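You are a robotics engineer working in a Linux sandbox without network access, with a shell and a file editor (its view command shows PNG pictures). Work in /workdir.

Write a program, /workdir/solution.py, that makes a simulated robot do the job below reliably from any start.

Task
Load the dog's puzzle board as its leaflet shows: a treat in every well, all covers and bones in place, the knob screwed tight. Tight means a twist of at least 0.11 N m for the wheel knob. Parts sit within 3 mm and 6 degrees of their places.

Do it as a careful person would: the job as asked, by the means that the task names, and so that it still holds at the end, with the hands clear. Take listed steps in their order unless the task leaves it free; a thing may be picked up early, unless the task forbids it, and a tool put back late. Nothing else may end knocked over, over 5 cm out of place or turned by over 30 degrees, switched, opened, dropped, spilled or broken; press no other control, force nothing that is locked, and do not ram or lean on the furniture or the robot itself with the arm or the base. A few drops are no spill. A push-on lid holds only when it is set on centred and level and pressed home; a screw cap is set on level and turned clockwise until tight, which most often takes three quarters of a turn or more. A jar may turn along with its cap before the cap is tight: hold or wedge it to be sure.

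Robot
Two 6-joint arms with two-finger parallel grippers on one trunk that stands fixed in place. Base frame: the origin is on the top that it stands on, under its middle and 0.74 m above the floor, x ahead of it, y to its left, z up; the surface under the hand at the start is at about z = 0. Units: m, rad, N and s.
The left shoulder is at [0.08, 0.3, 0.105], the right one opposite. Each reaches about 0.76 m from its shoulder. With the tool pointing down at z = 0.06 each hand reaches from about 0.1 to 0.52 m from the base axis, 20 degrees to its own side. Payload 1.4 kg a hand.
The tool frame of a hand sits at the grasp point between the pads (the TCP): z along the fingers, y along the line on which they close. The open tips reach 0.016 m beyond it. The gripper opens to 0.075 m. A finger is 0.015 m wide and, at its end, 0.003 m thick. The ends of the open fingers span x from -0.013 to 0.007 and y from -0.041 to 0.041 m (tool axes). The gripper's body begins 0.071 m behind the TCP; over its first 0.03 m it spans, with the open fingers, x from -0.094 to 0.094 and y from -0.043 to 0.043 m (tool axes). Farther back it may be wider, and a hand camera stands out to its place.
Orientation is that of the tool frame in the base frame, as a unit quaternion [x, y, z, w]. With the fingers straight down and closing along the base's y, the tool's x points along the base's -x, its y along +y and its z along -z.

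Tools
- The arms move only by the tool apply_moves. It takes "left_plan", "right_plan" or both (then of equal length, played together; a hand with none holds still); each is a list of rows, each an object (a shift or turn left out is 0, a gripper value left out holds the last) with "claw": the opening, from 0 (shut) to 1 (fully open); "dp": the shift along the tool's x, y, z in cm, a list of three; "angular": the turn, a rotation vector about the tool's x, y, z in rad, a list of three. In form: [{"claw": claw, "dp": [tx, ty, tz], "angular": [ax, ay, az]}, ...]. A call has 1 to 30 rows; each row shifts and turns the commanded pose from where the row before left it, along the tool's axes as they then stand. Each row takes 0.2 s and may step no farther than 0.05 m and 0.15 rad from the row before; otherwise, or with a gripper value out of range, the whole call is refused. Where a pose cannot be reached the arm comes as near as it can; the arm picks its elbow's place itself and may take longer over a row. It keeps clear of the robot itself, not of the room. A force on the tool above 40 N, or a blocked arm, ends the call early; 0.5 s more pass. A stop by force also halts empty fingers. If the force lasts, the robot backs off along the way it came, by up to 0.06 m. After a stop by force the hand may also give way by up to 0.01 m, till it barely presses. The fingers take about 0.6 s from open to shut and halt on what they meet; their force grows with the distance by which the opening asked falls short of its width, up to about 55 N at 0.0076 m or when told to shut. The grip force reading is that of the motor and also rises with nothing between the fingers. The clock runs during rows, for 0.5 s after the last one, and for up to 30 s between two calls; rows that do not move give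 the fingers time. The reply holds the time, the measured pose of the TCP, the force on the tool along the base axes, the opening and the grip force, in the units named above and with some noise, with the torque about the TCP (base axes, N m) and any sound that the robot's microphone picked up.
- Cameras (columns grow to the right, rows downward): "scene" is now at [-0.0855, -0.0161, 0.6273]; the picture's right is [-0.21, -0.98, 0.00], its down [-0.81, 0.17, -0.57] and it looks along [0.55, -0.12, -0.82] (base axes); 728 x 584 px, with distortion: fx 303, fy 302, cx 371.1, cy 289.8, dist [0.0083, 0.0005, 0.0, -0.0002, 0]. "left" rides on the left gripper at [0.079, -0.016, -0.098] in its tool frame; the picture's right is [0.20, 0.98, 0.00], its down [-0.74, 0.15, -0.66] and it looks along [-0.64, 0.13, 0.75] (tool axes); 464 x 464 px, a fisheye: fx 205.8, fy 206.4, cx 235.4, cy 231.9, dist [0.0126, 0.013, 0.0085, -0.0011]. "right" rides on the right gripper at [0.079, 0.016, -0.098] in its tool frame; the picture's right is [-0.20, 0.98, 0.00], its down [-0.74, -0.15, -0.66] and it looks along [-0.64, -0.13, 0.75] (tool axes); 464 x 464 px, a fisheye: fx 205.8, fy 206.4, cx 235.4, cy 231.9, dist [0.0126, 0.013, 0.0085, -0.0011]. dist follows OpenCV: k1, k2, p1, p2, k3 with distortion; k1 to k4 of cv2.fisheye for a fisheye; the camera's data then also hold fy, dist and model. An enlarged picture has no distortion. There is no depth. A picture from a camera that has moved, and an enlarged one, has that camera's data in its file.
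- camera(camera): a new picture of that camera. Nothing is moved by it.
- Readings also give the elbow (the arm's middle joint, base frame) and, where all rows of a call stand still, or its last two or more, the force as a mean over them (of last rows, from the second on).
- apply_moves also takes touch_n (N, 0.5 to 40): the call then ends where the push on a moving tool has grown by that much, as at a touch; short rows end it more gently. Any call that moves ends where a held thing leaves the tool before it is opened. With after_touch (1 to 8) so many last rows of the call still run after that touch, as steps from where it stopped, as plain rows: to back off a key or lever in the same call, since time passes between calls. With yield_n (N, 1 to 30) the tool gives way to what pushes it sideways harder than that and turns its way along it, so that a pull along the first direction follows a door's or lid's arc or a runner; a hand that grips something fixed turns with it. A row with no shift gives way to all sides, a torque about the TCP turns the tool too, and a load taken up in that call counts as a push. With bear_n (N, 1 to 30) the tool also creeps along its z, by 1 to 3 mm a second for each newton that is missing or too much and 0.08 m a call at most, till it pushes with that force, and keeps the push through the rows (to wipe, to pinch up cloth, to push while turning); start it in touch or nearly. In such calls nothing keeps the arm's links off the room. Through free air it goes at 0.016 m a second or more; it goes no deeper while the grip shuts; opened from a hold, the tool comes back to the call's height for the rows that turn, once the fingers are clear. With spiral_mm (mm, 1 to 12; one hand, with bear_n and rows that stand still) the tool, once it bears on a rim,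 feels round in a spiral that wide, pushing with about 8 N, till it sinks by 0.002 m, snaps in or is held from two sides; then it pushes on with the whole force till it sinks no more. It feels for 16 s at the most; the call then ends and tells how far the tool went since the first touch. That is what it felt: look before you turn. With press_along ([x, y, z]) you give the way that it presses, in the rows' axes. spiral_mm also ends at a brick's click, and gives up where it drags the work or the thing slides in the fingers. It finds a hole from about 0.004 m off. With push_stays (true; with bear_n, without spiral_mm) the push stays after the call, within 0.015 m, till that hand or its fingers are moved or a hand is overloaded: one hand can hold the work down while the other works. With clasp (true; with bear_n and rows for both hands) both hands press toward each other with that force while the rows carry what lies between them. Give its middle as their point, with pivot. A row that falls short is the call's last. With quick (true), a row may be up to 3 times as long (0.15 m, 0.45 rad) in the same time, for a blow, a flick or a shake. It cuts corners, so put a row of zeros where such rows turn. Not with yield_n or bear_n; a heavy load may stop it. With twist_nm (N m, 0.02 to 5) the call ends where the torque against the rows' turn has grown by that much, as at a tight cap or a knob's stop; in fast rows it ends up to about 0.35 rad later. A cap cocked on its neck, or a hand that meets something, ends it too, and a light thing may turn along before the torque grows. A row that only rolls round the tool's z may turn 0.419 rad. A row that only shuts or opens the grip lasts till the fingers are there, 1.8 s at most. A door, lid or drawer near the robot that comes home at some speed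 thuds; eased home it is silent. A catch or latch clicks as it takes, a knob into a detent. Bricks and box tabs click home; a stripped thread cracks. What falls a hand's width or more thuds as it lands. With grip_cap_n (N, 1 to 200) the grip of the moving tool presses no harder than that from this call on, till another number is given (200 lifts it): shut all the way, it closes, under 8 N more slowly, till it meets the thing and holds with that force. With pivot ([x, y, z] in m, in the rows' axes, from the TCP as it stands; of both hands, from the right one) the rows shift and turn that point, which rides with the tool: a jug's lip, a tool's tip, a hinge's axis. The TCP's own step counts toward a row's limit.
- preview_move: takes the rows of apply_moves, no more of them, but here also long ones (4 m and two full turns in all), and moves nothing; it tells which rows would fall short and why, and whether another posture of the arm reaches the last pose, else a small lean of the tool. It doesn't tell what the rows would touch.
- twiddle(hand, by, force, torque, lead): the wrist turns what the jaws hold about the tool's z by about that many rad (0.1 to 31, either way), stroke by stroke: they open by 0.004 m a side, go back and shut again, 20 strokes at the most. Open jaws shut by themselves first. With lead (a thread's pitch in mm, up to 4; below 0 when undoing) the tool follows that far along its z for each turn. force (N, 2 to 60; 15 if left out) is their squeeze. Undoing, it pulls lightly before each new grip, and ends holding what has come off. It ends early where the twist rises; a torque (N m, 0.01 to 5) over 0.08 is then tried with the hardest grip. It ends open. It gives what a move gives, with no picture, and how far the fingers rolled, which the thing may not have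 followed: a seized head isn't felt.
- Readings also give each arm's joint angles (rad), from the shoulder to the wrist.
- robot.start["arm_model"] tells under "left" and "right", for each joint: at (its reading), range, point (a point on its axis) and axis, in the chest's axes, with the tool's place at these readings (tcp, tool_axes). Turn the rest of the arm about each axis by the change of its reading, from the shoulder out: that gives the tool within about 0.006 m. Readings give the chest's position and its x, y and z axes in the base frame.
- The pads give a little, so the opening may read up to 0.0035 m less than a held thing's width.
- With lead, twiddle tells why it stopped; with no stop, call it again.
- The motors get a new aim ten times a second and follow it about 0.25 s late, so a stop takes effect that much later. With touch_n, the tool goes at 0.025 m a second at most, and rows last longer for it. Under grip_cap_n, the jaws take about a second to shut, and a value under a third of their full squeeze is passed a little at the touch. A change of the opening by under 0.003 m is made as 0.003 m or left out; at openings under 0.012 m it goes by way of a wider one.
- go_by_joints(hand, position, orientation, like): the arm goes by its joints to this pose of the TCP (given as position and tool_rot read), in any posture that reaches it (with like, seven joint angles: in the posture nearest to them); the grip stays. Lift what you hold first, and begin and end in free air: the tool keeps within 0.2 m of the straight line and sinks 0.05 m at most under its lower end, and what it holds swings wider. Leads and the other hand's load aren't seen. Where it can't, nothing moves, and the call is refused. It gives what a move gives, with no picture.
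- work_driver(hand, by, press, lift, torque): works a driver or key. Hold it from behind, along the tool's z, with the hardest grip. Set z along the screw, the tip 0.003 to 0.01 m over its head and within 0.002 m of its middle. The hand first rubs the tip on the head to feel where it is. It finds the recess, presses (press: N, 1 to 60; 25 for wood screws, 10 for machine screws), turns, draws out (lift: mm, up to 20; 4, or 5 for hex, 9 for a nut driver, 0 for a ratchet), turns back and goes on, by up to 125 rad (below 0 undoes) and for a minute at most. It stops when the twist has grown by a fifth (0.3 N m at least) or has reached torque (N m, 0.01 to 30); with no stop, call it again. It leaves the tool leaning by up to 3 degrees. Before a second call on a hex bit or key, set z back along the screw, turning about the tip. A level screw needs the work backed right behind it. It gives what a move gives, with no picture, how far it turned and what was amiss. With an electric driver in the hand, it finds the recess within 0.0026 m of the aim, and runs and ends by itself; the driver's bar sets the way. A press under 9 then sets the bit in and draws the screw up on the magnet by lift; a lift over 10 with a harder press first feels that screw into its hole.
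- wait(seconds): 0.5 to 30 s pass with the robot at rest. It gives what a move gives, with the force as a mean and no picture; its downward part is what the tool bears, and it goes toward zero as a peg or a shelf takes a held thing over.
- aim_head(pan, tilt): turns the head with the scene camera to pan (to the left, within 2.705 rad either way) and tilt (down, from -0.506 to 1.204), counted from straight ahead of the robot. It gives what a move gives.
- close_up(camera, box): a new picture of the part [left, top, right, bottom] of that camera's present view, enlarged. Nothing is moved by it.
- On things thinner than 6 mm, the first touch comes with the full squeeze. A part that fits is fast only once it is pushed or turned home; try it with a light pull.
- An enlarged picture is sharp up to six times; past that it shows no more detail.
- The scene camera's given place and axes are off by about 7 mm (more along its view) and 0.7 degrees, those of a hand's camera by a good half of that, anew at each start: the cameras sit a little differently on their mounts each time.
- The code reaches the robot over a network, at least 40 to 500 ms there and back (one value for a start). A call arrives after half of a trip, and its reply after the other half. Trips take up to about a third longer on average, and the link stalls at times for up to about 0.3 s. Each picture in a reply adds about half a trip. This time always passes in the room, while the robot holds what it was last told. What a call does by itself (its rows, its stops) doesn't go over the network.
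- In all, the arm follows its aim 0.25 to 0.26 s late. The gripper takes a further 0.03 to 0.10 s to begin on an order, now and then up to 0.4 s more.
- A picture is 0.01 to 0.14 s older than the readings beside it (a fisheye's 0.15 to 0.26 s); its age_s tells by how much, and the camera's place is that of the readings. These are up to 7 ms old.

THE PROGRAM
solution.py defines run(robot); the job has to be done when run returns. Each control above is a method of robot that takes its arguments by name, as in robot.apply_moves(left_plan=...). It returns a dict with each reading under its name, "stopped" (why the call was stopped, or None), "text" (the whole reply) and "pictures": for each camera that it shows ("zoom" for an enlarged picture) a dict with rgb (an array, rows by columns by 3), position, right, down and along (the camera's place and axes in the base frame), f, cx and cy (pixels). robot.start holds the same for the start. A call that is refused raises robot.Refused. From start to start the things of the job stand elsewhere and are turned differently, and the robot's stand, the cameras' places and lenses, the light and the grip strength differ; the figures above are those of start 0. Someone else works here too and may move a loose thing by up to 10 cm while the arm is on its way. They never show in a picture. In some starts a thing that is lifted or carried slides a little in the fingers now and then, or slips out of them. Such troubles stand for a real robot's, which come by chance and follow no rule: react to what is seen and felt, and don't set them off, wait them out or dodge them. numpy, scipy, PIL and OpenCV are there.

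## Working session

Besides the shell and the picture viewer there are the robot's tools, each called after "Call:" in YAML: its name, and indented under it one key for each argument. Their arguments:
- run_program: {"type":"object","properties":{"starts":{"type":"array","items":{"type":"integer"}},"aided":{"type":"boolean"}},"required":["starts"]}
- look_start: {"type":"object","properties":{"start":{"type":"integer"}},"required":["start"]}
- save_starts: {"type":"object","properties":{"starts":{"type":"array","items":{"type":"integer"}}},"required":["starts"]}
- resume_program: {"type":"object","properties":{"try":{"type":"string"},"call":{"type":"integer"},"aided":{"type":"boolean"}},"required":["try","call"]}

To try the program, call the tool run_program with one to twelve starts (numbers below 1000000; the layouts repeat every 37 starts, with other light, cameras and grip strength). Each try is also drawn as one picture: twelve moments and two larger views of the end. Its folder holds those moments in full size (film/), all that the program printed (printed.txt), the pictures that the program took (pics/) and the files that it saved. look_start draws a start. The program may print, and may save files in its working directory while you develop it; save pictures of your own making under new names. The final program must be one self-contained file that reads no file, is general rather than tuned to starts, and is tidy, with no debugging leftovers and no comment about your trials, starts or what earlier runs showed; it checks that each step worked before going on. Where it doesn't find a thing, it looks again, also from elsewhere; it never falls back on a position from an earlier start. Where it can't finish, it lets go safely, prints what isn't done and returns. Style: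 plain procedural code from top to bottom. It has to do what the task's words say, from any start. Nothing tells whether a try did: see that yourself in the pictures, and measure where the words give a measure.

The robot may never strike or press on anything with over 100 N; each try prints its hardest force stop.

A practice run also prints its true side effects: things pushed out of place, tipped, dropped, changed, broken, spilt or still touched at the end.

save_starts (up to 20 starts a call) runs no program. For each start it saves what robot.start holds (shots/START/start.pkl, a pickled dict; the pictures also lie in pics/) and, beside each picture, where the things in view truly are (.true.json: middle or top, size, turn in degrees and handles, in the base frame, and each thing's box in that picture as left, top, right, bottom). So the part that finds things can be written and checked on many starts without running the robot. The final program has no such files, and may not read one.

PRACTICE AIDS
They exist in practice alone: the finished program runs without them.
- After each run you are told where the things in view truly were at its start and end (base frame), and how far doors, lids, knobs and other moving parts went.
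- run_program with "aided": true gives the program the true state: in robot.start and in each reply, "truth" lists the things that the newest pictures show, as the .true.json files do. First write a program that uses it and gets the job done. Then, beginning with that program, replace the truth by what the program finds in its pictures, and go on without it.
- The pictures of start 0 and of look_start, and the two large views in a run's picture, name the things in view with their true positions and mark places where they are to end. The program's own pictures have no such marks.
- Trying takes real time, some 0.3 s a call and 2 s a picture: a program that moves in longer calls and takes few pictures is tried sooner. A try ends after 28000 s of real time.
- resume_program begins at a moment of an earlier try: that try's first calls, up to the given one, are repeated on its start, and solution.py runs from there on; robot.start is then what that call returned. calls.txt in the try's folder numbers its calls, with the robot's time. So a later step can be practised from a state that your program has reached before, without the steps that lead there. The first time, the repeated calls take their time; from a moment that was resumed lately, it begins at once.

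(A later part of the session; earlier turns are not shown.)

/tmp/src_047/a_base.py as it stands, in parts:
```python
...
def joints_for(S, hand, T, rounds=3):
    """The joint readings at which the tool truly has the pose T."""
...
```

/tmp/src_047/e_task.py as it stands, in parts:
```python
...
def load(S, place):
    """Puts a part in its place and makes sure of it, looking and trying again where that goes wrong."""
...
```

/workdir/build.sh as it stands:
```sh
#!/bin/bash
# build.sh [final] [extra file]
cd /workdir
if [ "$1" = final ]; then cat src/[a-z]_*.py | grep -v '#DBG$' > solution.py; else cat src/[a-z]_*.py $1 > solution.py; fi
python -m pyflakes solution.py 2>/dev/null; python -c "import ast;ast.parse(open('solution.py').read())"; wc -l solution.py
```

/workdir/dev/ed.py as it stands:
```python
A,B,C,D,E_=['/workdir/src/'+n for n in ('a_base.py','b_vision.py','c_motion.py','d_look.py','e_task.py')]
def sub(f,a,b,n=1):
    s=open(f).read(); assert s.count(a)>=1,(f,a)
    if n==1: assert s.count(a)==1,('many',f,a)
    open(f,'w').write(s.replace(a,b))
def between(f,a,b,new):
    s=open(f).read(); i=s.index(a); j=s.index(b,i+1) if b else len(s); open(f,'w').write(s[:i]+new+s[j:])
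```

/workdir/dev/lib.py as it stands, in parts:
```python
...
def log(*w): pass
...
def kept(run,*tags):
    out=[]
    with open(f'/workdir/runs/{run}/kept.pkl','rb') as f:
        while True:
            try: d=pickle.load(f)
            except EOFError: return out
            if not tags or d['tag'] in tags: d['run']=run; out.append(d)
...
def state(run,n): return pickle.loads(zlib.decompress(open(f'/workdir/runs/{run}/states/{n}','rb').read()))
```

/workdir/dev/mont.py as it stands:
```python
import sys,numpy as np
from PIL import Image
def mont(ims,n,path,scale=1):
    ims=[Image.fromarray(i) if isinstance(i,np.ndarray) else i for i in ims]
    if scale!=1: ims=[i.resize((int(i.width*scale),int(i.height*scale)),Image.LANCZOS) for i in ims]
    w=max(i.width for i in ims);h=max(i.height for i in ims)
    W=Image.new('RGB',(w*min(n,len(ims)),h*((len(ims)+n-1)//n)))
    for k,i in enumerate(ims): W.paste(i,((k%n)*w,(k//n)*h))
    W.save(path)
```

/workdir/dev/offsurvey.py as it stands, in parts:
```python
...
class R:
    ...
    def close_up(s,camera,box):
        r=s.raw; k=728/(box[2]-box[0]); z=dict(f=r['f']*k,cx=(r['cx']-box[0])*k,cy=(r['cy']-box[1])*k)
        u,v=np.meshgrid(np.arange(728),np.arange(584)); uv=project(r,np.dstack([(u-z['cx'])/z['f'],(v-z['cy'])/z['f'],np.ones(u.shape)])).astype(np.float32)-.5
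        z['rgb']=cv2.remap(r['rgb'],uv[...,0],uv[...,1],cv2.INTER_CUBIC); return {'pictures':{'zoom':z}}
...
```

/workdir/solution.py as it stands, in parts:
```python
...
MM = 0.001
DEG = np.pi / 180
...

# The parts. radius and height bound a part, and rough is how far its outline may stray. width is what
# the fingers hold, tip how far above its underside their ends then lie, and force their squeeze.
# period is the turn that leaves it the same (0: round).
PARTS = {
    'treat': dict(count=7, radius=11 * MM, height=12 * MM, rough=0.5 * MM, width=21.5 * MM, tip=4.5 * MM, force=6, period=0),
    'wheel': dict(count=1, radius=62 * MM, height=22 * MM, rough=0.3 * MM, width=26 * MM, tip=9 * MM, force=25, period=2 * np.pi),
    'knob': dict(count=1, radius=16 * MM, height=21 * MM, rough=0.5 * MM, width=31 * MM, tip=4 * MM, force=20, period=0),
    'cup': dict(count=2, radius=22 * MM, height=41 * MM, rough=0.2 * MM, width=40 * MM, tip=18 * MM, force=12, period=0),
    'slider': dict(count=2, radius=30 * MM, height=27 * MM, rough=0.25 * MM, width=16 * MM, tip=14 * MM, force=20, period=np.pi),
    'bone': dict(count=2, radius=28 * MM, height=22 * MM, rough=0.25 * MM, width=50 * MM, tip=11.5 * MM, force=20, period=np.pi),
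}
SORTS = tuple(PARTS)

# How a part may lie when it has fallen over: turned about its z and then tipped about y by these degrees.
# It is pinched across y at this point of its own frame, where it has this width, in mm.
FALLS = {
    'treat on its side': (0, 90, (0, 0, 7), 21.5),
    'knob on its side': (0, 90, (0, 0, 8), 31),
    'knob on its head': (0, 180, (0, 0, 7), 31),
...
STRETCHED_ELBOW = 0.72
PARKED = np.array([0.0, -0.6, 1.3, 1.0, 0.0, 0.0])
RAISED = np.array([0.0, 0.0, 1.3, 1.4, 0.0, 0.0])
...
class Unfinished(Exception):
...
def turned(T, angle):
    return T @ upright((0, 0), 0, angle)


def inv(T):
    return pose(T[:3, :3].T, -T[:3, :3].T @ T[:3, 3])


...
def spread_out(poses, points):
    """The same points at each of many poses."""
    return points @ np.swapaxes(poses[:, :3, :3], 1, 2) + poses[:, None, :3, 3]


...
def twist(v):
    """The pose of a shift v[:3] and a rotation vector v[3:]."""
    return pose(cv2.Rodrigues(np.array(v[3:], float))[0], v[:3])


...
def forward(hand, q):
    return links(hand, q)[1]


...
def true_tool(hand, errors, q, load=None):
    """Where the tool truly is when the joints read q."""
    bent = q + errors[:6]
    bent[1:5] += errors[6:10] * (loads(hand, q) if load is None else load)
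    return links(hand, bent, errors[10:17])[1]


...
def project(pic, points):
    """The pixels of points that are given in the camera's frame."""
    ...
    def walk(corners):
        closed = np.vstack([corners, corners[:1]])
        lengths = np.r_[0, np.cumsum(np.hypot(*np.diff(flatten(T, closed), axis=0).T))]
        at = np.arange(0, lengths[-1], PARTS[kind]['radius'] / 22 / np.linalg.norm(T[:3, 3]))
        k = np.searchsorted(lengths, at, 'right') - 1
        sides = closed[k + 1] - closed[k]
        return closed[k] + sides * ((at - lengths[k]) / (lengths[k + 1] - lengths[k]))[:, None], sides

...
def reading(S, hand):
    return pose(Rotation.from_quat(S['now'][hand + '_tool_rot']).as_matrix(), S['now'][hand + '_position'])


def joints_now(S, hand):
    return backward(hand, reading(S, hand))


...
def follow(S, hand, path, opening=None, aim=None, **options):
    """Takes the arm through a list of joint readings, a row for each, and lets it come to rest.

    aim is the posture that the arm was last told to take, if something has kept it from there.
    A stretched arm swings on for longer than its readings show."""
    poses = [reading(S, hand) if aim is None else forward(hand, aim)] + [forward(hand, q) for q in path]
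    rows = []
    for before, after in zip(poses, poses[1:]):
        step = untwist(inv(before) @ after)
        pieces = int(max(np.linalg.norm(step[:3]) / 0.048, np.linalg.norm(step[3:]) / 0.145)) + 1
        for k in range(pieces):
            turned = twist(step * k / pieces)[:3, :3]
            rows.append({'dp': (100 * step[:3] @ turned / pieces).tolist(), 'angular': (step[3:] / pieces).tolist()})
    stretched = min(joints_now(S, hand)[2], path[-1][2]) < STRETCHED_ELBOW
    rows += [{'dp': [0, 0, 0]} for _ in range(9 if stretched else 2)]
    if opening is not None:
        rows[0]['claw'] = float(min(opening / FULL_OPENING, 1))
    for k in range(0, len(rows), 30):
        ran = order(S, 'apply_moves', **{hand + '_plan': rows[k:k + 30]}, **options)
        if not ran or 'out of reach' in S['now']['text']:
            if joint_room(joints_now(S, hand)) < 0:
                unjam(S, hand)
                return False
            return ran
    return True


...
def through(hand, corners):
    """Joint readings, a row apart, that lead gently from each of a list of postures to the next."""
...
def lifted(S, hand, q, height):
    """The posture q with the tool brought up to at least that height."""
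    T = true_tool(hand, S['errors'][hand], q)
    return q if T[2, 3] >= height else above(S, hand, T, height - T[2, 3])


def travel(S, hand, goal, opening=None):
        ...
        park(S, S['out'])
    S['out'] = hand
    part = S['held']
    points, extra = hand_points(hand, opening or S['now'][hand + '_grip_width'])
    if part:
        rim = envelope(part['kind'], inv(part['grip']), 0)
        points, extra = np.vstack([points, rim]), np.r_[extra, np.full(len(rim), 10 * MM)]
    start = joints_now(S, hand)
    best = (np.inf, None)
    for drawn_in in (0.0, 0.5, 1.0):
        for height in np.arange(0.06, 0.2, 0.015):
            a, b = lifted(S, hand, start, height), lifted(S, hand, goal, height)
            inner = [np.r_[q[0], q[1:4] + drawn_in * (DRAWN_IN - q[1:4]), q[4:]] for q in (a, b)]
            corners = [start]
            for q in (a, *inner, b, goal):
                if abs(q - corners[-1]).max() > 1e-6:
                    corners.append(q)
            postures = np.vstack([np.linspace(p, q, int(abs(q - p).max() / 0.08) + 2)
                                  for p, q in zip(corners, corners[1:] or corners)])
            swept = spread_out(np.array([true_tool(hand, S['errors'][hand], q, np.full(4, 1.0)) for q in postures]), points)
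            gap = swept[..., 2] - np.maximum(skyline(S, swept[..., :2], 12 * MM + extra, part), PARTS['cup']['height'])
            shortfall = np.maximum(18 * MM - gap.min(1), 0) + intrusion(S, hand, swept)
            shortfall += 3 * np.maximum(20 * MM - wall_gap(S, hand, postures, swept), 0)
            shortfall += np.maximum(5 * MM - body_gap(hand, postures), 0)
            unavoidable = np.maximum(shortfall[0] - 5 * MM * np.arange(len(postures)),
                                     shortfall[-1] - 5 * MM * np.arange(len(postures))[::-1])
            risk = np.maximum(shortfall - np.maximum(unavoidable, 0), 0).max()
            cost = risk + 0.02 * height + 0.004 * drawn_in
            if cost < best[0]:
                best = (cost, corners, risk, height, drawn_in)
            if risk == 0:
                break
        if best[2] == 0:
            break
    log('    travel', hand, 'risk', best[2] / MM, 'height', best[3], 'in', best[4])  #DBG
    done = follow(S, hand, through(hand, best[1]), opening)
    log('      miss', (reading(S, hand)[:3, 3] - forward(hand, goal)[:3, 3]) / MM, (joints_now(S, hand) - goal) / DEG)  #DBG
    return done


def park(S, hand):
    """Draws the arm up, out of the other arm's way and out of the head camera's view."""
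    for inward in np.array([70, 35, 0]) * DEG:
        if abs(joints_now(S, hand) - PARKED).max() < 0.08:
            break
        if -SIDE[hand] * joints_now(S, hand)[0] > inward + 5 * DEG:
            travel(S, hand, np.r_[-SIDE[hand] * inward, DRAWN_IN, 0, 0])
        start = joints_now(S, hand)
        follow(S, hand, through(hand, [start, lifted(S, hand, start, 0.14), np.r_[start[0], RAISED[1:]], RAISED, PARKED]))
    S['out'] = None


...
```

```bash
cd /workdir && cat > /tmp/k10.py <<'EOF'
import sys; sys.path.insert(0,'/workdir/dev')
from lib import *
import os
for r in sorted(os.path.basename(p) for p in glob.glob('/workdir/runs/047_start*')):
    S=state(r,sorted(int(x) for x in os.listdir(f'/workdir/runs/{r}/states'))[0])
    L=open(f'/workdir/runs/{r}/log.txt').read().split('\n'); t0=[float(l.split()[2]) for l in L if l.startswith('knob time')][-1]
    ds=[d for d in kept(r,'handboard') if t0+90<d['time']<t0+170]
    for d in ds[:2]:
        h=d['hand']; print(r,h,d['time'],joints_for(S,h,d['tool'],6),'off6',S['errors'][h][5].round(3))
EOF
python /tmp/k10.py; sed -n '/^knob time/,/^audit time/p' runs/047_start152823/log.txt | grep -v "^      board\|spot .* scene" | cut -c1-200 | sed -n 8,28p; python - <<'EOF'
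import pickle,glob
s=pickle.load(open(sorted(glob.glob('/workdir/shots/*/start.pkl'))[0],'rb')); m=s['arm_model']['right']
print([j['range'] for j in (m['joints'] if 'joints' in m else m)] if isinstance(m,(list,dict)) else m)
EOF
```

```text
047_start124054 left 729.2 [ 0.32  0.09  1.89  1.16  0.02 -1.97] off6 0.087
047_start124054 left 761.0 [ 0.32  0.09  1.89  1.16  0.02 -1.97] off6 0.087
047_start152823 right 608.9 [ 1.12 -0.2   2.15  1.1   0.02 -1.96] off6 -0.059
047_start152823 right 641.6 [ 1.11 -0.19  2.15  1.11  0.02 -1.96] off6 -0.059
047_start156795 left 813.5 [-0.34  0.15  1.84  1.22 -0.01 -1.97] off6 -0.057
047_start156795 left 845.1 [-0.34  0.15  1.84  1.22 -0.01 -1.97] off6 -0.057
047_start204370 right 526.1 [ 1.3   0.23  1.7   1.15 -0.03 -1.94] off6 0.04
047_start204370 right 555.0 [ 1.3   0.23  1.7   1.14 -0.03 -1.93] off6 0.04
047_start291585 right 615.6 [ 1.41 -0.02  1.98  1.15  0.01 -1.99] off6 -0.015
047_start291585 right 648.3 [ 1.41 -0.02  1.99  1.13  0.01 -1.98] off6 -0.015
047_start311992 right 585.9 [ 0.87  0.69  1.05  1.46 -0.43 -1.56] off6 -0.067
047_start311992 right 613.1 [ 0.87  0.69  1.04  1.48 -0.43 -1.57] off6 -0.067
047_start320109 left 565.8 [-0.61  0.51  1.35  1.38 -0.13 -1.97] off6 -0.013
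047_start320109 left 597.0 [-0.62  0.51  1.35  1.38 -0.13 -1.98] off6 -0.013
047_start329813 right 651.5 [ 0.76 -0.28  2.24  1.19 -0.   -1.99] off6 -0.01
047_start329813 right 684.0 [ 0.76 -0.28  2.24  1.19 -0.   -1.99] off6 -0.01
047_start426325 right 738.8 [ 0.87  0.6   1.18  1.42 -0.18 -1.94] off6 -0.093
047_start426325 right 768.5 [ 0.86  0.61  1.17  1.43 -0.18 -1.93] off6 -0.093
047_start513181 right 725.2 [ 0.84  0.7   0.99  1.48 -0.2  -1.96] off6 0.004
047_start513181 right 759.7 [ 0.84  0.7   1.    1.48 -0.21 -1.97] off6 0.004
047_start777706 right 498.9 [ 1.23 -0.01  1.97  1.19 -0.05 -1.96] off6 -0.025
047_start777706 right 529.3 [ 1.23 -0.01  1.98  1.18 -0.04 -1.96] off6 -0.025
047_start896681 left 679.0 [-0.06  0.24  1.74  1.22  0.01 -1.99] off6 -0.004
047_start896681 left 710.7 [-0.06  0.24  1.74  1.22  0.01 -1.99] off6 -0.004
    spot knob on its head right [357.92  -1.13] 0.0 fit 0.81 vs [-10.7, -7.4, -5.3, 0.0]
    near look 0.84 [-0.09 -0.57  0.51] vs [-10.5, -8.0, 2.0, 0.0]
      settle [0.45 0.61 5.  ] [ 0.09 -0.12 -0.05]
      settle [ 0.23  0.13 -0.99] [-0.02 -0.24 -0.05]
    gripped 31.1 16.6
    travel right risk 0.0 height 0.06 in 0.0
      miss [ 1.03 -0.43 -0.16] [-0.27  0.22 -0.17  0.13 -0.06  0.  ]
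      held 0.79 [ 0.22 -0.45  1.06 -0.05  0.23  0.  ]
     miss [ 2.04 -2.67 15.16 -0.16  0.31 -0.42]
      settle [-1.05 -0.41  0.61] [-0.33 -0.08 -0.28]
      settle [-0.3  -0.08 -0.64] [ 0.12  0.05 -0.28]
      held 0.83 [-0.08 -0.02  0.11  0.05 -0.2   0.  ]
     miss [ 0.06  0.11 -0.64 -0.2  -0.22  0.23]
      pressed [ 0.51 -0.02  5.84] [0.6, 0.7, 4.8]
      held 0.85 [-0.42  0.13  0.3  -0.02  0.09  0.  ]
     miss [ 0.04 -0.22  0.34 -0.28 -0.26 -0.13]
     stroke 65 of 65 turns 0.18 felt 0.05 None [-0.1, -1.9, -0.8] vs [-16.8, -2.8, 1.2, 0.0]
      settle [-1.67 -0.86  0.1 ] [0.11 0.22 3.52]
   SHORT 546.2 3 ['right hand out of reach, approached as far as the arm can: row 1 (row 1: joint 6 at its end (1 is at the shoulder); short by 0.003 m and 0.052 rad)']
      settle [-2.01 -0.38  0.09] [0.11 0.22 3.41]
   SHORT 547.1 3 ['right hand out of reach, approached as far as the arm can: row 1 (row 1: joint 6 at its end (1 is at the shoulder); short by 0.003 m and 0.052 rad)']Traceback (most recent call last):
  File "<stdin>", line 3, in <module>
TypeError: string indices must be integers, not 'str'
```

```bash
cd /workdir && ./build.sh final && awk 'length>122{print FILENAME": "FNR": "length}' solution.py; grep -n -i "dbg\|debug\|log(\|keep(\|truth\|pickle\|open(\|trial\|RESUME\|print(" solution.py; python - <<'EOF'
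import ast,re,collections
s=open('solution.py').read(); t=ast.parse(s)
names=collections.Counter(re.findall(r'[A-Za-z_]\w*',s))
for n in t.body:
    if isinstance(n,ast.FunctionDef) and names[n.name]<2: print('unused fn',n.name)
    if isinstance(n,ast.Assign):
        for x in ast.walk(n.targets[0]):
            if isinstance(x,ast.Name) and names[x.id]<2: print('unused const',x.id)
for f in ast.walk(t):
    if isinstance(f,ast.FunctionDef):
        st={x.id for x in ast.walk(f) if isinstance(x,ast.Name) and isinstance(x.ctx,ast.Store)}|{a.arg for a in f.args.args}
        ld={x.id for x in ast.walk(f) if isinstance(x,ast.Name) and isinstance(x.ctx,ast.Load)}
        if st-ld-{'_'}: print(f.name,st-ld-{'_'})
print(len(re.findall(r'\n\n\n\n',s)), sum(isinstance(n,ast.FunctionDef) for n in t.body))
EOF
sed -n '/^# -* pictures\|^def develop/,/^# -* looking$/p' solution.py | head -330
```

```text
2242 solution.py
solution.py: 54: 125
solution.py: 55: 130
solution.py: 58: 129
solution.py: 59: 129
solution.py: 1169: 124
solution.py: 1220: 123
solution.py: 1258: 123
596:    light = cv2.GaussianBlur(np.log(pic['rgb'] @ np.float32([0.3, 0.7, 0]) + 10), (0, 0), 2.2)
2242:        print(f'Not done: {", ".join(undone)} ({trouble}).')
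0 162
# ---------------------------------------------------------------- pictures

def develop(raw, gains, camera_pose, fingers=()):
    """A picture with its colour cast taken out, its hue and saturation, its camera's pose, and where fingers show."""
    pic = {key: raw[key] for key in ('f', 'fy', 'cx', 'cy', 'dist', 'model') if key in raw}
    if 'dist' in raw:
        pic['cx'], pic['cy'] = raw['cx'] - 0.5, raw['cy'] - 0.45
    rgb = raw['rgb'].astype(np.float32) * np.float32(gains)
    soft = cv2.GaussianBlur(rgb, (0, 0), 1.0) + 1
    red, green, blue = np.moveaxis(soft, 2, 0)
    value = soft.max(2)
    pic.update(rgb=cv2.GaussianBlur(rgb, (0, 0), 0.6), soft=soft, value=value, pose=camera_pose,
               hue=(green - blue) / np.maximum(red - blue, 2), sat=1 - soft.min(2) / value,
               warm=(red > green) & (red > blue))
    pic['finger'] = (((pic['sat'] < 0.33) & (value < 85)) | (value < 22)) & (shadow(pic, fingers) > 0)
    return pic


def given_pose(raw):
    axes = Rotation.from_matrix(np.c_[raw['right'], raw['down'], raw['along']]).as_matrix()
    return pose(axes, raw['position'])


def project(pic, points):
    """The pixels of points that are given in the camera's frame."""
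    x, y, z = points[..., 0], points[..., 1], points[..., 2]
    if pic.get('model') == 'fisheye':
        r = np.hypot(x, y) + 1e-12
        angle = np.arctan2(r, z)
        scale = angle * np.polyval([*pic['dist'][::-1], 1], angle * angle) / r
    else:
        scale = 1 / np.maximum(z, 1e-3)
        if 'dist' in pic:
            r2 = np.minimum((x * x + y * y) * scale * scale, 9)
            scale = scale * (1 + r2 * (pic['dist'][0] + r2 * pic['dist'][1]))
    return np.stack([pic['f'] * x * scale + pic['cx'], pic.get('fy', pic['f']) * y * scale + pic['cy']], -1)


def pixels(pic, points):
    """The pixels of points that are given in the base frame."""
    return project(pic, apply(inv(pic['pose']), points))


def on_level(pic, point, z):
    """Where the line of sight through a point meets the level plane at height z."""
    eye = pic['pose'][:3, 3]
    return eye + (point - eye) * (z - eye[2]) / (point[2] - eye[2])


def in_view(pic, uv, margin=3):
    rows, columns = pic['value'].shape
    u, v = uv[..., 0], uv[..., 1]
    seen = (u > margin) & (u < columns - 1 - margin) & (v > margin) & (v < rows - 1 - margin)
    if pic.get('model') == 'fisheye':
        seen &= np.hypot(u - columns / 2, v - rows / 2) < columns / 2 - 5 - margin
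    return seen


def sample(image, uv):
    if not uv.size:
        return np.zeros(uv.shape[:-1] + image.shape[2:], np.float32)
    flat = uv.reshape(uv.shape[0], -1, 2).astype(np.float32)
    values = cv2.remap(np.asarray(image, np.float32), flat[..., 0], flat[..., 1], cv2.INTER_LINEAR,
                       borderMode=cv2.BORDER_REPLICATE)
    return values.reshape(uv.shape[:-1] + image.shape[2:])


def sort_of(kind):
    """What a part is, however it lies."""
    return kind.split()[0]


def colour(pic, kind):
    """How much each pixel has the colour of a kind of thing, from 0 to 1."""
    kind = sort_of(kind)
    if kind not in pic:
        red, green, blue = np.moveaxis(pic['soft'], 2, 0)
        hue, sat, warm, value = pic['hue'], pic['sat'], pic['warm'], pic['value']
        if kind == 'wheel':
            match = ramp(green / np.maximum(red, blue), 1.02, 1.25) * ramp(blue / red, 0.6, 0.85) * ramp(value, 15, 25)
        elif kind == 'slider':
            match = ramp(blue / red, 1.15, 1.6) * ramp(blue / green, 1.05, 1.25)
        elif kind == 'knob':
            match = warm * ramp(hue, 0.2, 0.12) * ramp(sat, 0.35, 0.48)
        elif kind == 'cup':
            match = warm * ramp(hue, 0.2, 0.27) * ramp(sat, 0.66, 0.76) * ramp(value, 40, 65)
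        elif kind == 'treat':
            match = warm * ramp(hue, 0.1, 0.17) * ramp(hue, 0.38, 0.31) * ramp(sat, 0.35, 0.48) * ramp(sat, 0.9, 0.82)
        elif kind == 'bone':
            match = ramp(sat, 0.36, 0.2) * ramp(value, 70, 100)
        elif kind == 'table':
            match = warm * ramp(hue, 0.2, 0.26) * ramp(sat, 0.3, 0.4) * ramp(sat, 0.85, 0.78) * ramp(value, 35, 50)
        elif kind == 'board':
            match = warm * ramp(hue, 0.45, 0.52) * ramp(sat, 0.2, 0.3) * ramp(value, 60, 90)
        else:
            match = warm * ramp(hue, 0.2, 0.27) * ramp(hue, 0.85, 0.75) * ramp(sat, 0.2, 0.3)
        pic[kind] = match.astype(np.float32)
    return pic[kind]


def outline_colour(pic, kind):
    """An image that falls at a part's outline, also where its side mirrors what lies next to it."""
    if sort_of(kind) == 'knob':
        return colour(pic, kind) - colour(pic, 'wheel')
    if sort_of(kind) == 'slider':
        shaded = ramp(pic['soft'][..., 2] / pic['soft'][..., 0], 0.7, 0.95) * ramp(pic['value'], 110, 80)
        return np.maximum(colour(pic, kind), 0.6 * shaded)
    return colour(pic, kind)


def cast_gains(raw):
    """The gains that give the wooden top, which fills most of the picture, its known colour."""
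    rgb = cv2.GaussianBlur(raw['rgb'].astype(np.float32), (0, 0), 2).reshape(-1, 3) + 1
    ratios = rgb[:, 1:] / rgb[:, :1]
    wood = (rgb[:, 0] > 70) & (ratios[:, 0] > 0.5) & (ratios[:, 0] < 0.8) & (ratios[:, 1] > 0.28) & (ratios[:, 1] < 0.63)
    wood &= ratios[:, 0] - ratios[:, 1] < 0.53 * (1 - ratios[:, 1])
    if wood.sum() < 2000:
        return np.ones(3)
    return np.r_[1, np.array([0.655, 0.435]) / np.median(ratios[wood], 0)]


# ---------------------------------------------------------------- edge fitting

def slope_of(pic, T, points, normals):
    """The pixels of the points and how they move along their normals with each twist of T."""
    uv = project(pic, apply(T, points))
    steps = np.concatenate([np.broadcast_to(np.eye(3)[:, None], (3, len(points), 3)),
                            np.cross(np.eye(3)[:, None], points[None])])
    moved = project(pic, apply(T, points + 1e-5 * steps))
    return uv, ((moved - uv) * normals).sum(2).T / 1e-5


def across(uv, normals, reach):
    """Sampling places on short lines across an edge, half a pixel apart, and their offsets."""
    offsets = np.arange(-reach - 3, reach + 3.01, 0.5)
    along = np.c_[normals[:, 1], -normals[:, 0]]
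    return offsets, (uv[:, None, None] + offsets[None, :, None, None] * normals[:, None, None]
                     + np.array([-1.2, 0, 1.2])[None, None, :, None] * along[:, None, None])


def strongest(offsets, contrast, weight, reach, least):
    """On each line the offset of the best contrast peak, and whether there is one."""
    middle = offsets[5:-5]
    peak = (contrast >= np.roll(contrast, 1, 1)) & (contrast >= np.roll(contrast, -1, 1))
    score = contrast * weight * peak * np.exp(-0.35 * (middle / reach) ** 2)
    k = score[:, 1:-1].argmax(1) + 1
    i = np.arange(len(k))
    a, b, c = contrast[i, k - 1], contrast[i, k], contrast[i, k + 1]
    fine = np.clip(0.5 * (a - c) / np.minimum(a - 2 * b + c, -1e-6), -1, 1)
    return middle[k] + 0.5 * fine, score[i, k] > least


def align(pics, edges, T, prior, spread, pivot, reaches):
    """Moves the pose T (thing in camera) until the thing's edges lie on those of the pictures.

    The thing is believed to be at prior, within spread along and about the axes of pivot.
    Gives the pose, the number of edge points that fit, and the number that should show."""
    fitting = wanted = 0
    for reach in reaches:
        found = [(pic, *edges(pic, T, reach)) for pic in pics]
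        wanted = sum(item[4] for item in found)
        found = [item for item in found if len(item[1])]
        fitting = 0
        for _ in range(3 if found else 0):
            rows, gaps = [], []
            for pic, points, seen, normals, _ in found:
                uv, J = slope_of(pic, T @ pivot, apply(inv(pivot), points), normals)
                rows.append(J)
                gaps.append(((seen - uv) * normals).sum(1))
            J, gap = np.vstack(rows), np.concatenate(gaps)
            weight = 1 / (1 + (gap / max(0.25 * reach, 0.5)) ** 2) / max(0.7, 0.3 * reach) ** 2
            drift = untwist(inv(prior @ pivot) @ T @ pivot)
            step = np.linalg.solve(J.T @ (J * weight[:, None]) + np.diag(spread ** -2.0),
                                   J.T @ (weight * gap) - drift / spread ** 2)
            T = T @ pivot @ twist(step) @ inv(pivot)
            fitting = int((abs(gap) < max(0.5 * reach, 0.8)).sum())
    return twist(untwist(T)), fitting, wanted


# ---------------------------------------------------------------- the board in a picture

def relief(xy, margin=0.0):
    """The board's height over its top at places in its frame; what is high counts as wider by margin."""
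    y = xy[..., 1]
    aside = np.minimum(abs(xy[..., 0] - TRACKS[0]), abs(xy[..., 0] - TRACKS[1]))
    height = np.where((abs(xy) < BOARD_HALF + np.expand_dims(margin, -1)).all(-1), 0.0, -BOARD_TOP)
    height[(aside < 21.1 * MM - margin) & (abs(y + 2 * MM) < 52 * MM - margin)] = -RECESS
    for seat in SEATS:
        height[distance(xy, seat) < 22.8 * MM - margin] = -RECESS
    for well, depth in WELLS:
        height[distance(xy, well) < WELL_RADIUS - margin] = -depth
    height[(abs(aside - 21 * MM) < 5.2 * MM + margin) & (abs(y - 28 * MM) < 28 * MM + margin)] = RAIL_TOP
    height[distance(xy, POST) < 4 * MM + margin] = POST_TOP
    return height


def behind_board(eye, points):
    """Which points the board hides from the eye; both are given in its frame."""
    hidden = np.zeros(len(points), bool)
    for level in (-RECESS, 0.0, RAIL_TOP):
        share = (level - points[:, 2]) / (eye[2] - points[:, 2])
        crossing = points[:, :2] + share[:, None] * (eye[:2] - points[:, :2])
        hidden |= (points[:, 2] < level - 0.2 * MM) & (relief(crossing, 0.7 * MM) >= level)
    return hidden


def board_model():
    """Points on the board's edges and the level directions to their brighter sides."""
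    points, normals = [], []

    def circle(centre, z, radius, count):
        points.extend(ring(radius * MM, z, centre, count))
        normals.extend(ring(1, count=count))

    def line(a, b, z, normal, count):
        t = np.linspace(0.07, 0.93, count)[:, None]
        points.extend(np.c_[np.array(a) * (1 - t) + np.array(b) * t, np.full(count, z)] * MM)
        normals.extend([(*normal, 0)] * count)

    for s in (-1, 1):
        line((-180, 85 * s), (180, 85 * s), 0, (0, -s), 70)
        line((165 * s, -92), (165 * s, 92), 0, (-s, 0), 36)
    for well in WHEEL_WELLS:
        circle(well, 0, 15, 32)
    for seat in SEATS:
        circle(seat, 0, 22.8, 48)
        circle(seat, -RECESS, 15, 32)
    for well in SLIDER_WELLS:
        x = well[0] / MM
        circle(well, -RECESS, 15, 32)
        line((x - 21, -54.1), (x + 21, -54.1), 0, (0, -1), 14)
        line((x - 13, 50), (x + 13, 50), 0, (0, 1), 8)
        for s in (-1, 1):
            line((x + 21.1 * s, -54), (x + 21.1 * s, -4), 0, (s, 0), 16)
            line((x + 15.8 * s, 0), (x + 15.8 * s, 56), 3.4, (-s, 0), 12)
            line((x + 26.2 * s, 0), (x + 26.2 * s, 56), 3.4, (s, 0), 12)
            line((x + 17 * s, -0.2), (x + 25 * s, -0.2), 3.4, (0, -1), 3)
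            line((x + 17 * s, 56.1), (x + 25 * s, 56.1), 3.4, (0, 1), 3)
    return np.array(points), np.array(normals, float)


BOARD_POINTS, BOARD_NORMALS = board_model()


def board_outline(pic, T):
    """The board's edge points that its own shape does not hide, with their pixels and normals."""
    eye = inv(T)[:3, 3]
    facing = ((eye - BOARD_POINTS) * BOARD_NORMALS).sum(1) > 0
    hidden = behind_board(eye, BOARD_POINTS) | (BOARD_POINTS[:, 2] > 0) & facing
    uv = project(pic, apply(T, BOARD_POINTS))
    shown = ~hidden & (apply(T, BOARD_POINTS)[:, 2] > 0.02) & in_view(pic, uv)
    points, outward, uv = BOARD_POINTS[shown], BOARD_NORMALS[shown], uv[shown]
    along = project(pic, apply(T, points + 1e-4 * np.cross(outward, [0, 0, 1]))) - uv
    normals = np.c_[along[:, 1], -along[:, 0]] / (np.hypot(*along.T)[:, None] + 1e-12)
    normals *= np.sign(((project(pic, apply(T, points + 1e-4 * outward)) - uv) * normals).sum(1))[:, None]
    return points, uv, normals


def board_edges(pic, T, reach):
    """Looks for the board's edges within reach pixels of where the pose T puts them.

    Where a side of the board shows as a thin strip its top and its foot look alike, so they are sought as a pair."""
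    points, uv, normals = board_outline(pic, T)
    bare = sample(colour(pic, 'wood') * pic.get('uncovered', 1), uv[:, None])[:, 0] > 0.5
    points, uv, normals = points[bare], uv[bare], normals[bare]
    if not len(points):
        return points, uv, normals, 0
    eye = inv(T)[:3, 3]
    overhang = (eye[:2] * np.sign(points[:, :2]) - BOARD_HALF) / eye[2]
    thin = ((abs(points[:, :2]) > BOARD_HALF - MM) & (overhang > 0) & (overhang < 0.35)).any(1)
    strip = thin * ((project(pic, apply(T, points - [0, 0, BOARD_TOP])) - uv) * normals).sum(1)
    offsets, places = across(uv, normals, reach)
    pair = np.concatenate([places, across(uv + strip[:, None] * normals, normals, reach)[1]], 2)
    light = sample(pic['rgb'], pair).mean(2) @ np.float32([0.3, 0.7, 0])
    wood = sample(colour(pic, 'wood'), places[:, :, 1])
    rise = light[:, 7:-3] - light[:, 3:-7]
    weight = wood[:, 10:] * wood[:, :-10] / (light[:, 7:-3] + light[:, 3:-7] + 10)
    offset, good = strongest(offsets, rise, weight, reach, 0.028)
    seen = uv + (offset + 0.2)[:, None] * normals
    return points[good], seen[good], normals[good], len(points)


def board_guesses(pic, T, turn, step):
    """The few best poses of the board among those that differ from T by a turn of the camera."""
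    points, _, normals = board_outline(pic, T)
    if len(points) < 30:
        return []
    light = cv2.GaussianBlur(np.log(pic['rgb'] @ np.float32([0.3, 0.7, 0]) + 10), (0, 0), 2.2)
    wood = cv2.erode(colour(pic, 'wood') * pic.get('uncovered', 1), np.ones((7, 7)))
    slopes = np.dstack([cv2.Sobel(light, cv2.CV_32F, 1, 0) * wood, cv2.Sobel(light, cv2.CV_32F, 0, 1) * wood])
    angles = np.arange(-turn, turn + 1e-6, step)
    turns = box(angles, angles, angles[::2])
    turned = np.einsum('kij,nj->kni', Rotation.from_rotvec(turns).as_matrix(), apply(T, points[::2]))
    scores = np.clip((sample(slopes, project(pic, turned)) * normals[::2]).sum(2), -0.3, 0.3).sum(1)
    best = []
    for k in np.argsort(-scores)[:60]:
        if all(np.linalg.norm(turns[k] - other) > 2.5 * step for other in best):
            best.append(turns[k])
    return [twist(np.r_[0, 0, 0, t]) @ T for t in best[:4]]


def from_above(pic, image, z, cell, xs=MAP_X, ys=MAP_Y):
    """An image laid on the level plane at height z, 0 where out of view, and the cells' places."""
    x, y = np.meshgrid(np.arange(*xs, cell), np.arange(*ys, cell), indexing='ij')
    uv = pixels(pic, np.dstack([x, y, np.full(x.shape, z)]))
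    return sample(image, uv) * in_view(pic, uv, 1), np.dstack([x, y])


def spot_slab(pic, evidence, half, z):
    """The pose, up to a half turn, of the rectangle at height z that stands out best in an image."""
    cell = 5 * MM
    top, places = from_above(pic, evidence, z, cell)
    grid = np.dstack(np.meshgrid(*[np.arange(-42, 43) * cell] * 2, indexing='ij'))
    best = (-np.inf, None)
    for yaw in np.arange(0, 180, 3) * DEG:
        beyond = (abs(grid @ rz(yaw)[:2, :2]) - half).max(2)
        inside, around = beyond < 0, (beyond > 0) & (beyond < 0.02)
        score = cv2.filter2D(top, -1, np.float32(inside / inside.sum() - around / around.sum()),
                             borderType=cv2.BORDER_CONSTANT)
        k = np.unravel_index(score.argmax(), score.shape)
        if score[k] > best[0]:
            best = (score[k], upright(places[k], z, yaw))
    return best[1]


def shadow(pic, solids):
    """An image that is 1 where convex solids, given as points in the base frame, show."""
    image = np.zeros(pic['value'].shape, np.float32)
    for points in solids:
        seen = apply(inv(pic['pose']), points)
```

```bash
cd /workdir && sed -n '1169p;1220p;1258p' solution.py && python - <<'EOF'
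import sys; sys.path.insert(0,'dev')
from ed import *
s=open(A).read()
a=s.index("PARTS = {"); b=s.index("SORTS = tuple")
s=s[:a]+'''PARTS = {
    'treat': dict(count=7, radius=11 * MM, height=12 * MM, rough=0.5 * MM, period=0,
                  width=21.5 * MM, tip=4.5 * MM, force=6),
    'wheel': dict(count=1, radius=62 * MM, height=22 * MM, rough=0.3 * MM, period=2 * np.pi,
                  width=26 * MM, tip=9 * MM, force=25),
    'knob': dict(count=1, radius=16 * MM, height=21 * MM, rough=0.5 * MM, period=0,
                 width=31 * MM, tip=4 * MM, force=20),
    'cup': dict(count=2, radius=22 * MM, height=41 * MM, rough=0.2 * MM, period=0,
                width=40 * MM, tip=18 * MM, force=12),
    'slider': dict(count=2, radius=30 * MM, height=27 * MM, rough=0.25 * MM, period=np.pi,
                   width=16 * MM, tip=14 * MM, force=20),
    'bone': dict(count=2, radius=28 * MM, height=22 * MM, rough=0.25 * MM, period=np.pi,
                 width=50 * MM, tip=11.5 * MM, force=20),
}
'''+s[b:]
open(A,'w').write(s)
sub(A,"""# The parts. radius and height bound a part, and rough is how far its outline may stray. width is what
# the fingers hold, tip how far above its underside their ends then lie, and force their squeeze.
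# period is the turn that leaves it the same (0: round).""","""# The parts. radius and height bound a part, rough is how far its outline may stray, and period is the
# turn that leaves it the same (0: round). width is what the fingers hold, tip how far above its
# underside their ends then lie, and force their squeeze.""")
sub(B,"""    turned = np.einsum('kij,nj->kni',""","""    moved = np.einsum('kij,nj->kni',""")
sub(B,"project(pic, turned))","project(pic, moved))")
sub(C,"""            turned = twist(step * k / pieces)[:3, :3]
            rows.append({'dp': (100 * step[:3] @ turned / pieces)""","""            axes = twist(step * k / pieces)[:3, :3]
            rows.append({'dp': (100 * step[:3] @ axes / pieces)""")
sub(C,"stretched = min(joints_now(S, hand)[2], path[-1][2]) < STRETCHED_ELBOW","stretched = min(q[2] for q in [joints_now(S, hand), *path]) < STRETCHED_ELBOW")
sub(C,"""    best = (np.inf, None)
    for drawn_in""","""    least, route, safe = np.inf, None, False
    for drawn_in""")
sub(C,"""            if cost < best[0]:
                best = (cost, corners, risk, height, drawn_in)
""","""            if cost < least:
                least, route, safe = cost, corners, risk == 0
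                best = (risk, height, drawn_in)  #DBG
""")
sub(C,"""        if best[2] == 0:
            break
    log('    travel', hand, 'risk', best[2] / MM, 'height', best[3], 'in', best[4])  #DBG
    done = follow(S, hand, through(hand, best[1]), opening)
    log('      miss', (reading(S, hand)[:3, 3] - forward(hand, goal)[:3, 3]) / MM, (joints_now(S, hand) - goal) / DEG)  #DBG
    return done
""","""        if safe:
            break
    log('    travel', hand, 'risk', best[0] / MM, 'height', best[1], 'in', best[2])  #DBG
    return follow(S, hand, through(hand, route), opening)
""")
sub(C,"""            swept = spread_out(np.array([true_tool(hand, S['errors'][hand], q, np.full(4, 1.0)) for q in postures]), points)
""","""            tools = np.array([true_tool(hand, S['errors'][hand], q, np.full(4, 1.0)) for q in postures])
            swept = spread_out(tools, points)
""")
sub(C,"""        follow(S, hand, through(hand, [start, lifted(S, hand, start, 0.14), np.r_[start[0], RAISED[1:]], RAISED, PARKED]))
""","""        corners = [start, lifted(S, hand, start, 0.14), np.r_[start[0], RAISED[1:]], RAISED, PARKED]
        follow(S, hand, through(hand, corners))
""")
EOF
./build.sh final; awk 'length>122{print FNR": "$0}' solution.py
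```

```text
            swept = spread_out(np.array([true_tool(hand, S['errors'][hand], q, np.full(4, 1.0)) for q in postures]), points)
        raw = robot.close_up(camera=camera, box=[int(v) for v in (*(middle - half), *(middle + half))])['pictures']['zoom']
        rough = [inv(zoom['pose']) @ turned(spot, turn + askew) for turn in (0, np.pi) for askew in (-3 * DEG, 0, 3 * DEG)]
2249 solution.py
1227:         raw = robot.close_up(camera=camera, box=[int(v) for v in (*(middle - half), *(middle + half))])['pictures']['zoom']
1265:         rough = [inv(zoom['pose']) @ turned(spot, turn + askew) for turn in (0, np.pi) for askew in (-3 * DEG, 0, 3 * DEG)]
```

```bash
cd /workdir && python - <<'EOF'
import sys; sys.path.insert(0,'dev')
from ed import *
sub(D,"""        raw = robot.close_up(camera=camera, box=[int(v) for v in (*(middle - half), *(middle + half))])['pictures']['zoom']
""","""        frame = [int(v) for v in (*(middle - half), *(middle + half))]
        raw = robot.close_up(camera=camera, box=frame)['pictures']['zoom']
""")
sub(D,"""        rough = [inv(zoom['pose']) @ turned(spot, turn + askew) for turn in (0, np.pi) for askew in (-3 * DEG, 0, 3 * DEG)]
""","""        rough = [inv(zoom['pose']) @ turned(spot, turn * DEG) for turn in (-3, 0, 3, 177, 180, 183)]
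""")
EOF
./build.sh final; awk 'length>122' solution.py; cp solution.py dev/final_048.py; rm -rf /tmp/src_048; cp -r src /tmp/src_048
python - <<'EOF'
import ast,builtins
s=open('/workdir/solution.py').read(); ns={}; exec(s,ns); t=ast.parse(s)
for f in t.body:
    if isinstance(f,ast.FunctionDef):
        st={x.id for x in ast.walk(f) if isinstance(x,ast.Name) and isinstance(x.ctx,ast.Store)}|{x.arg for x in ast.walk(f) if isinstance(x,ast.arg)}|{x.name for x in ast.walk(f) if isinstance(x,(ast.FunctionDef,ast.ExceptHandler))}
        ld={x.id for x in ast.walk(f) if isinstance(x,ast.Name) and isinstance(x.ctx,ast.Load)}
        bad=[n for n in ld-st if n not in ns and not hasattr(builtins,n)]
        if bad: print(f.name,bad)
print('ok')
EOF
```

```text
2250 solution.py
ok
```

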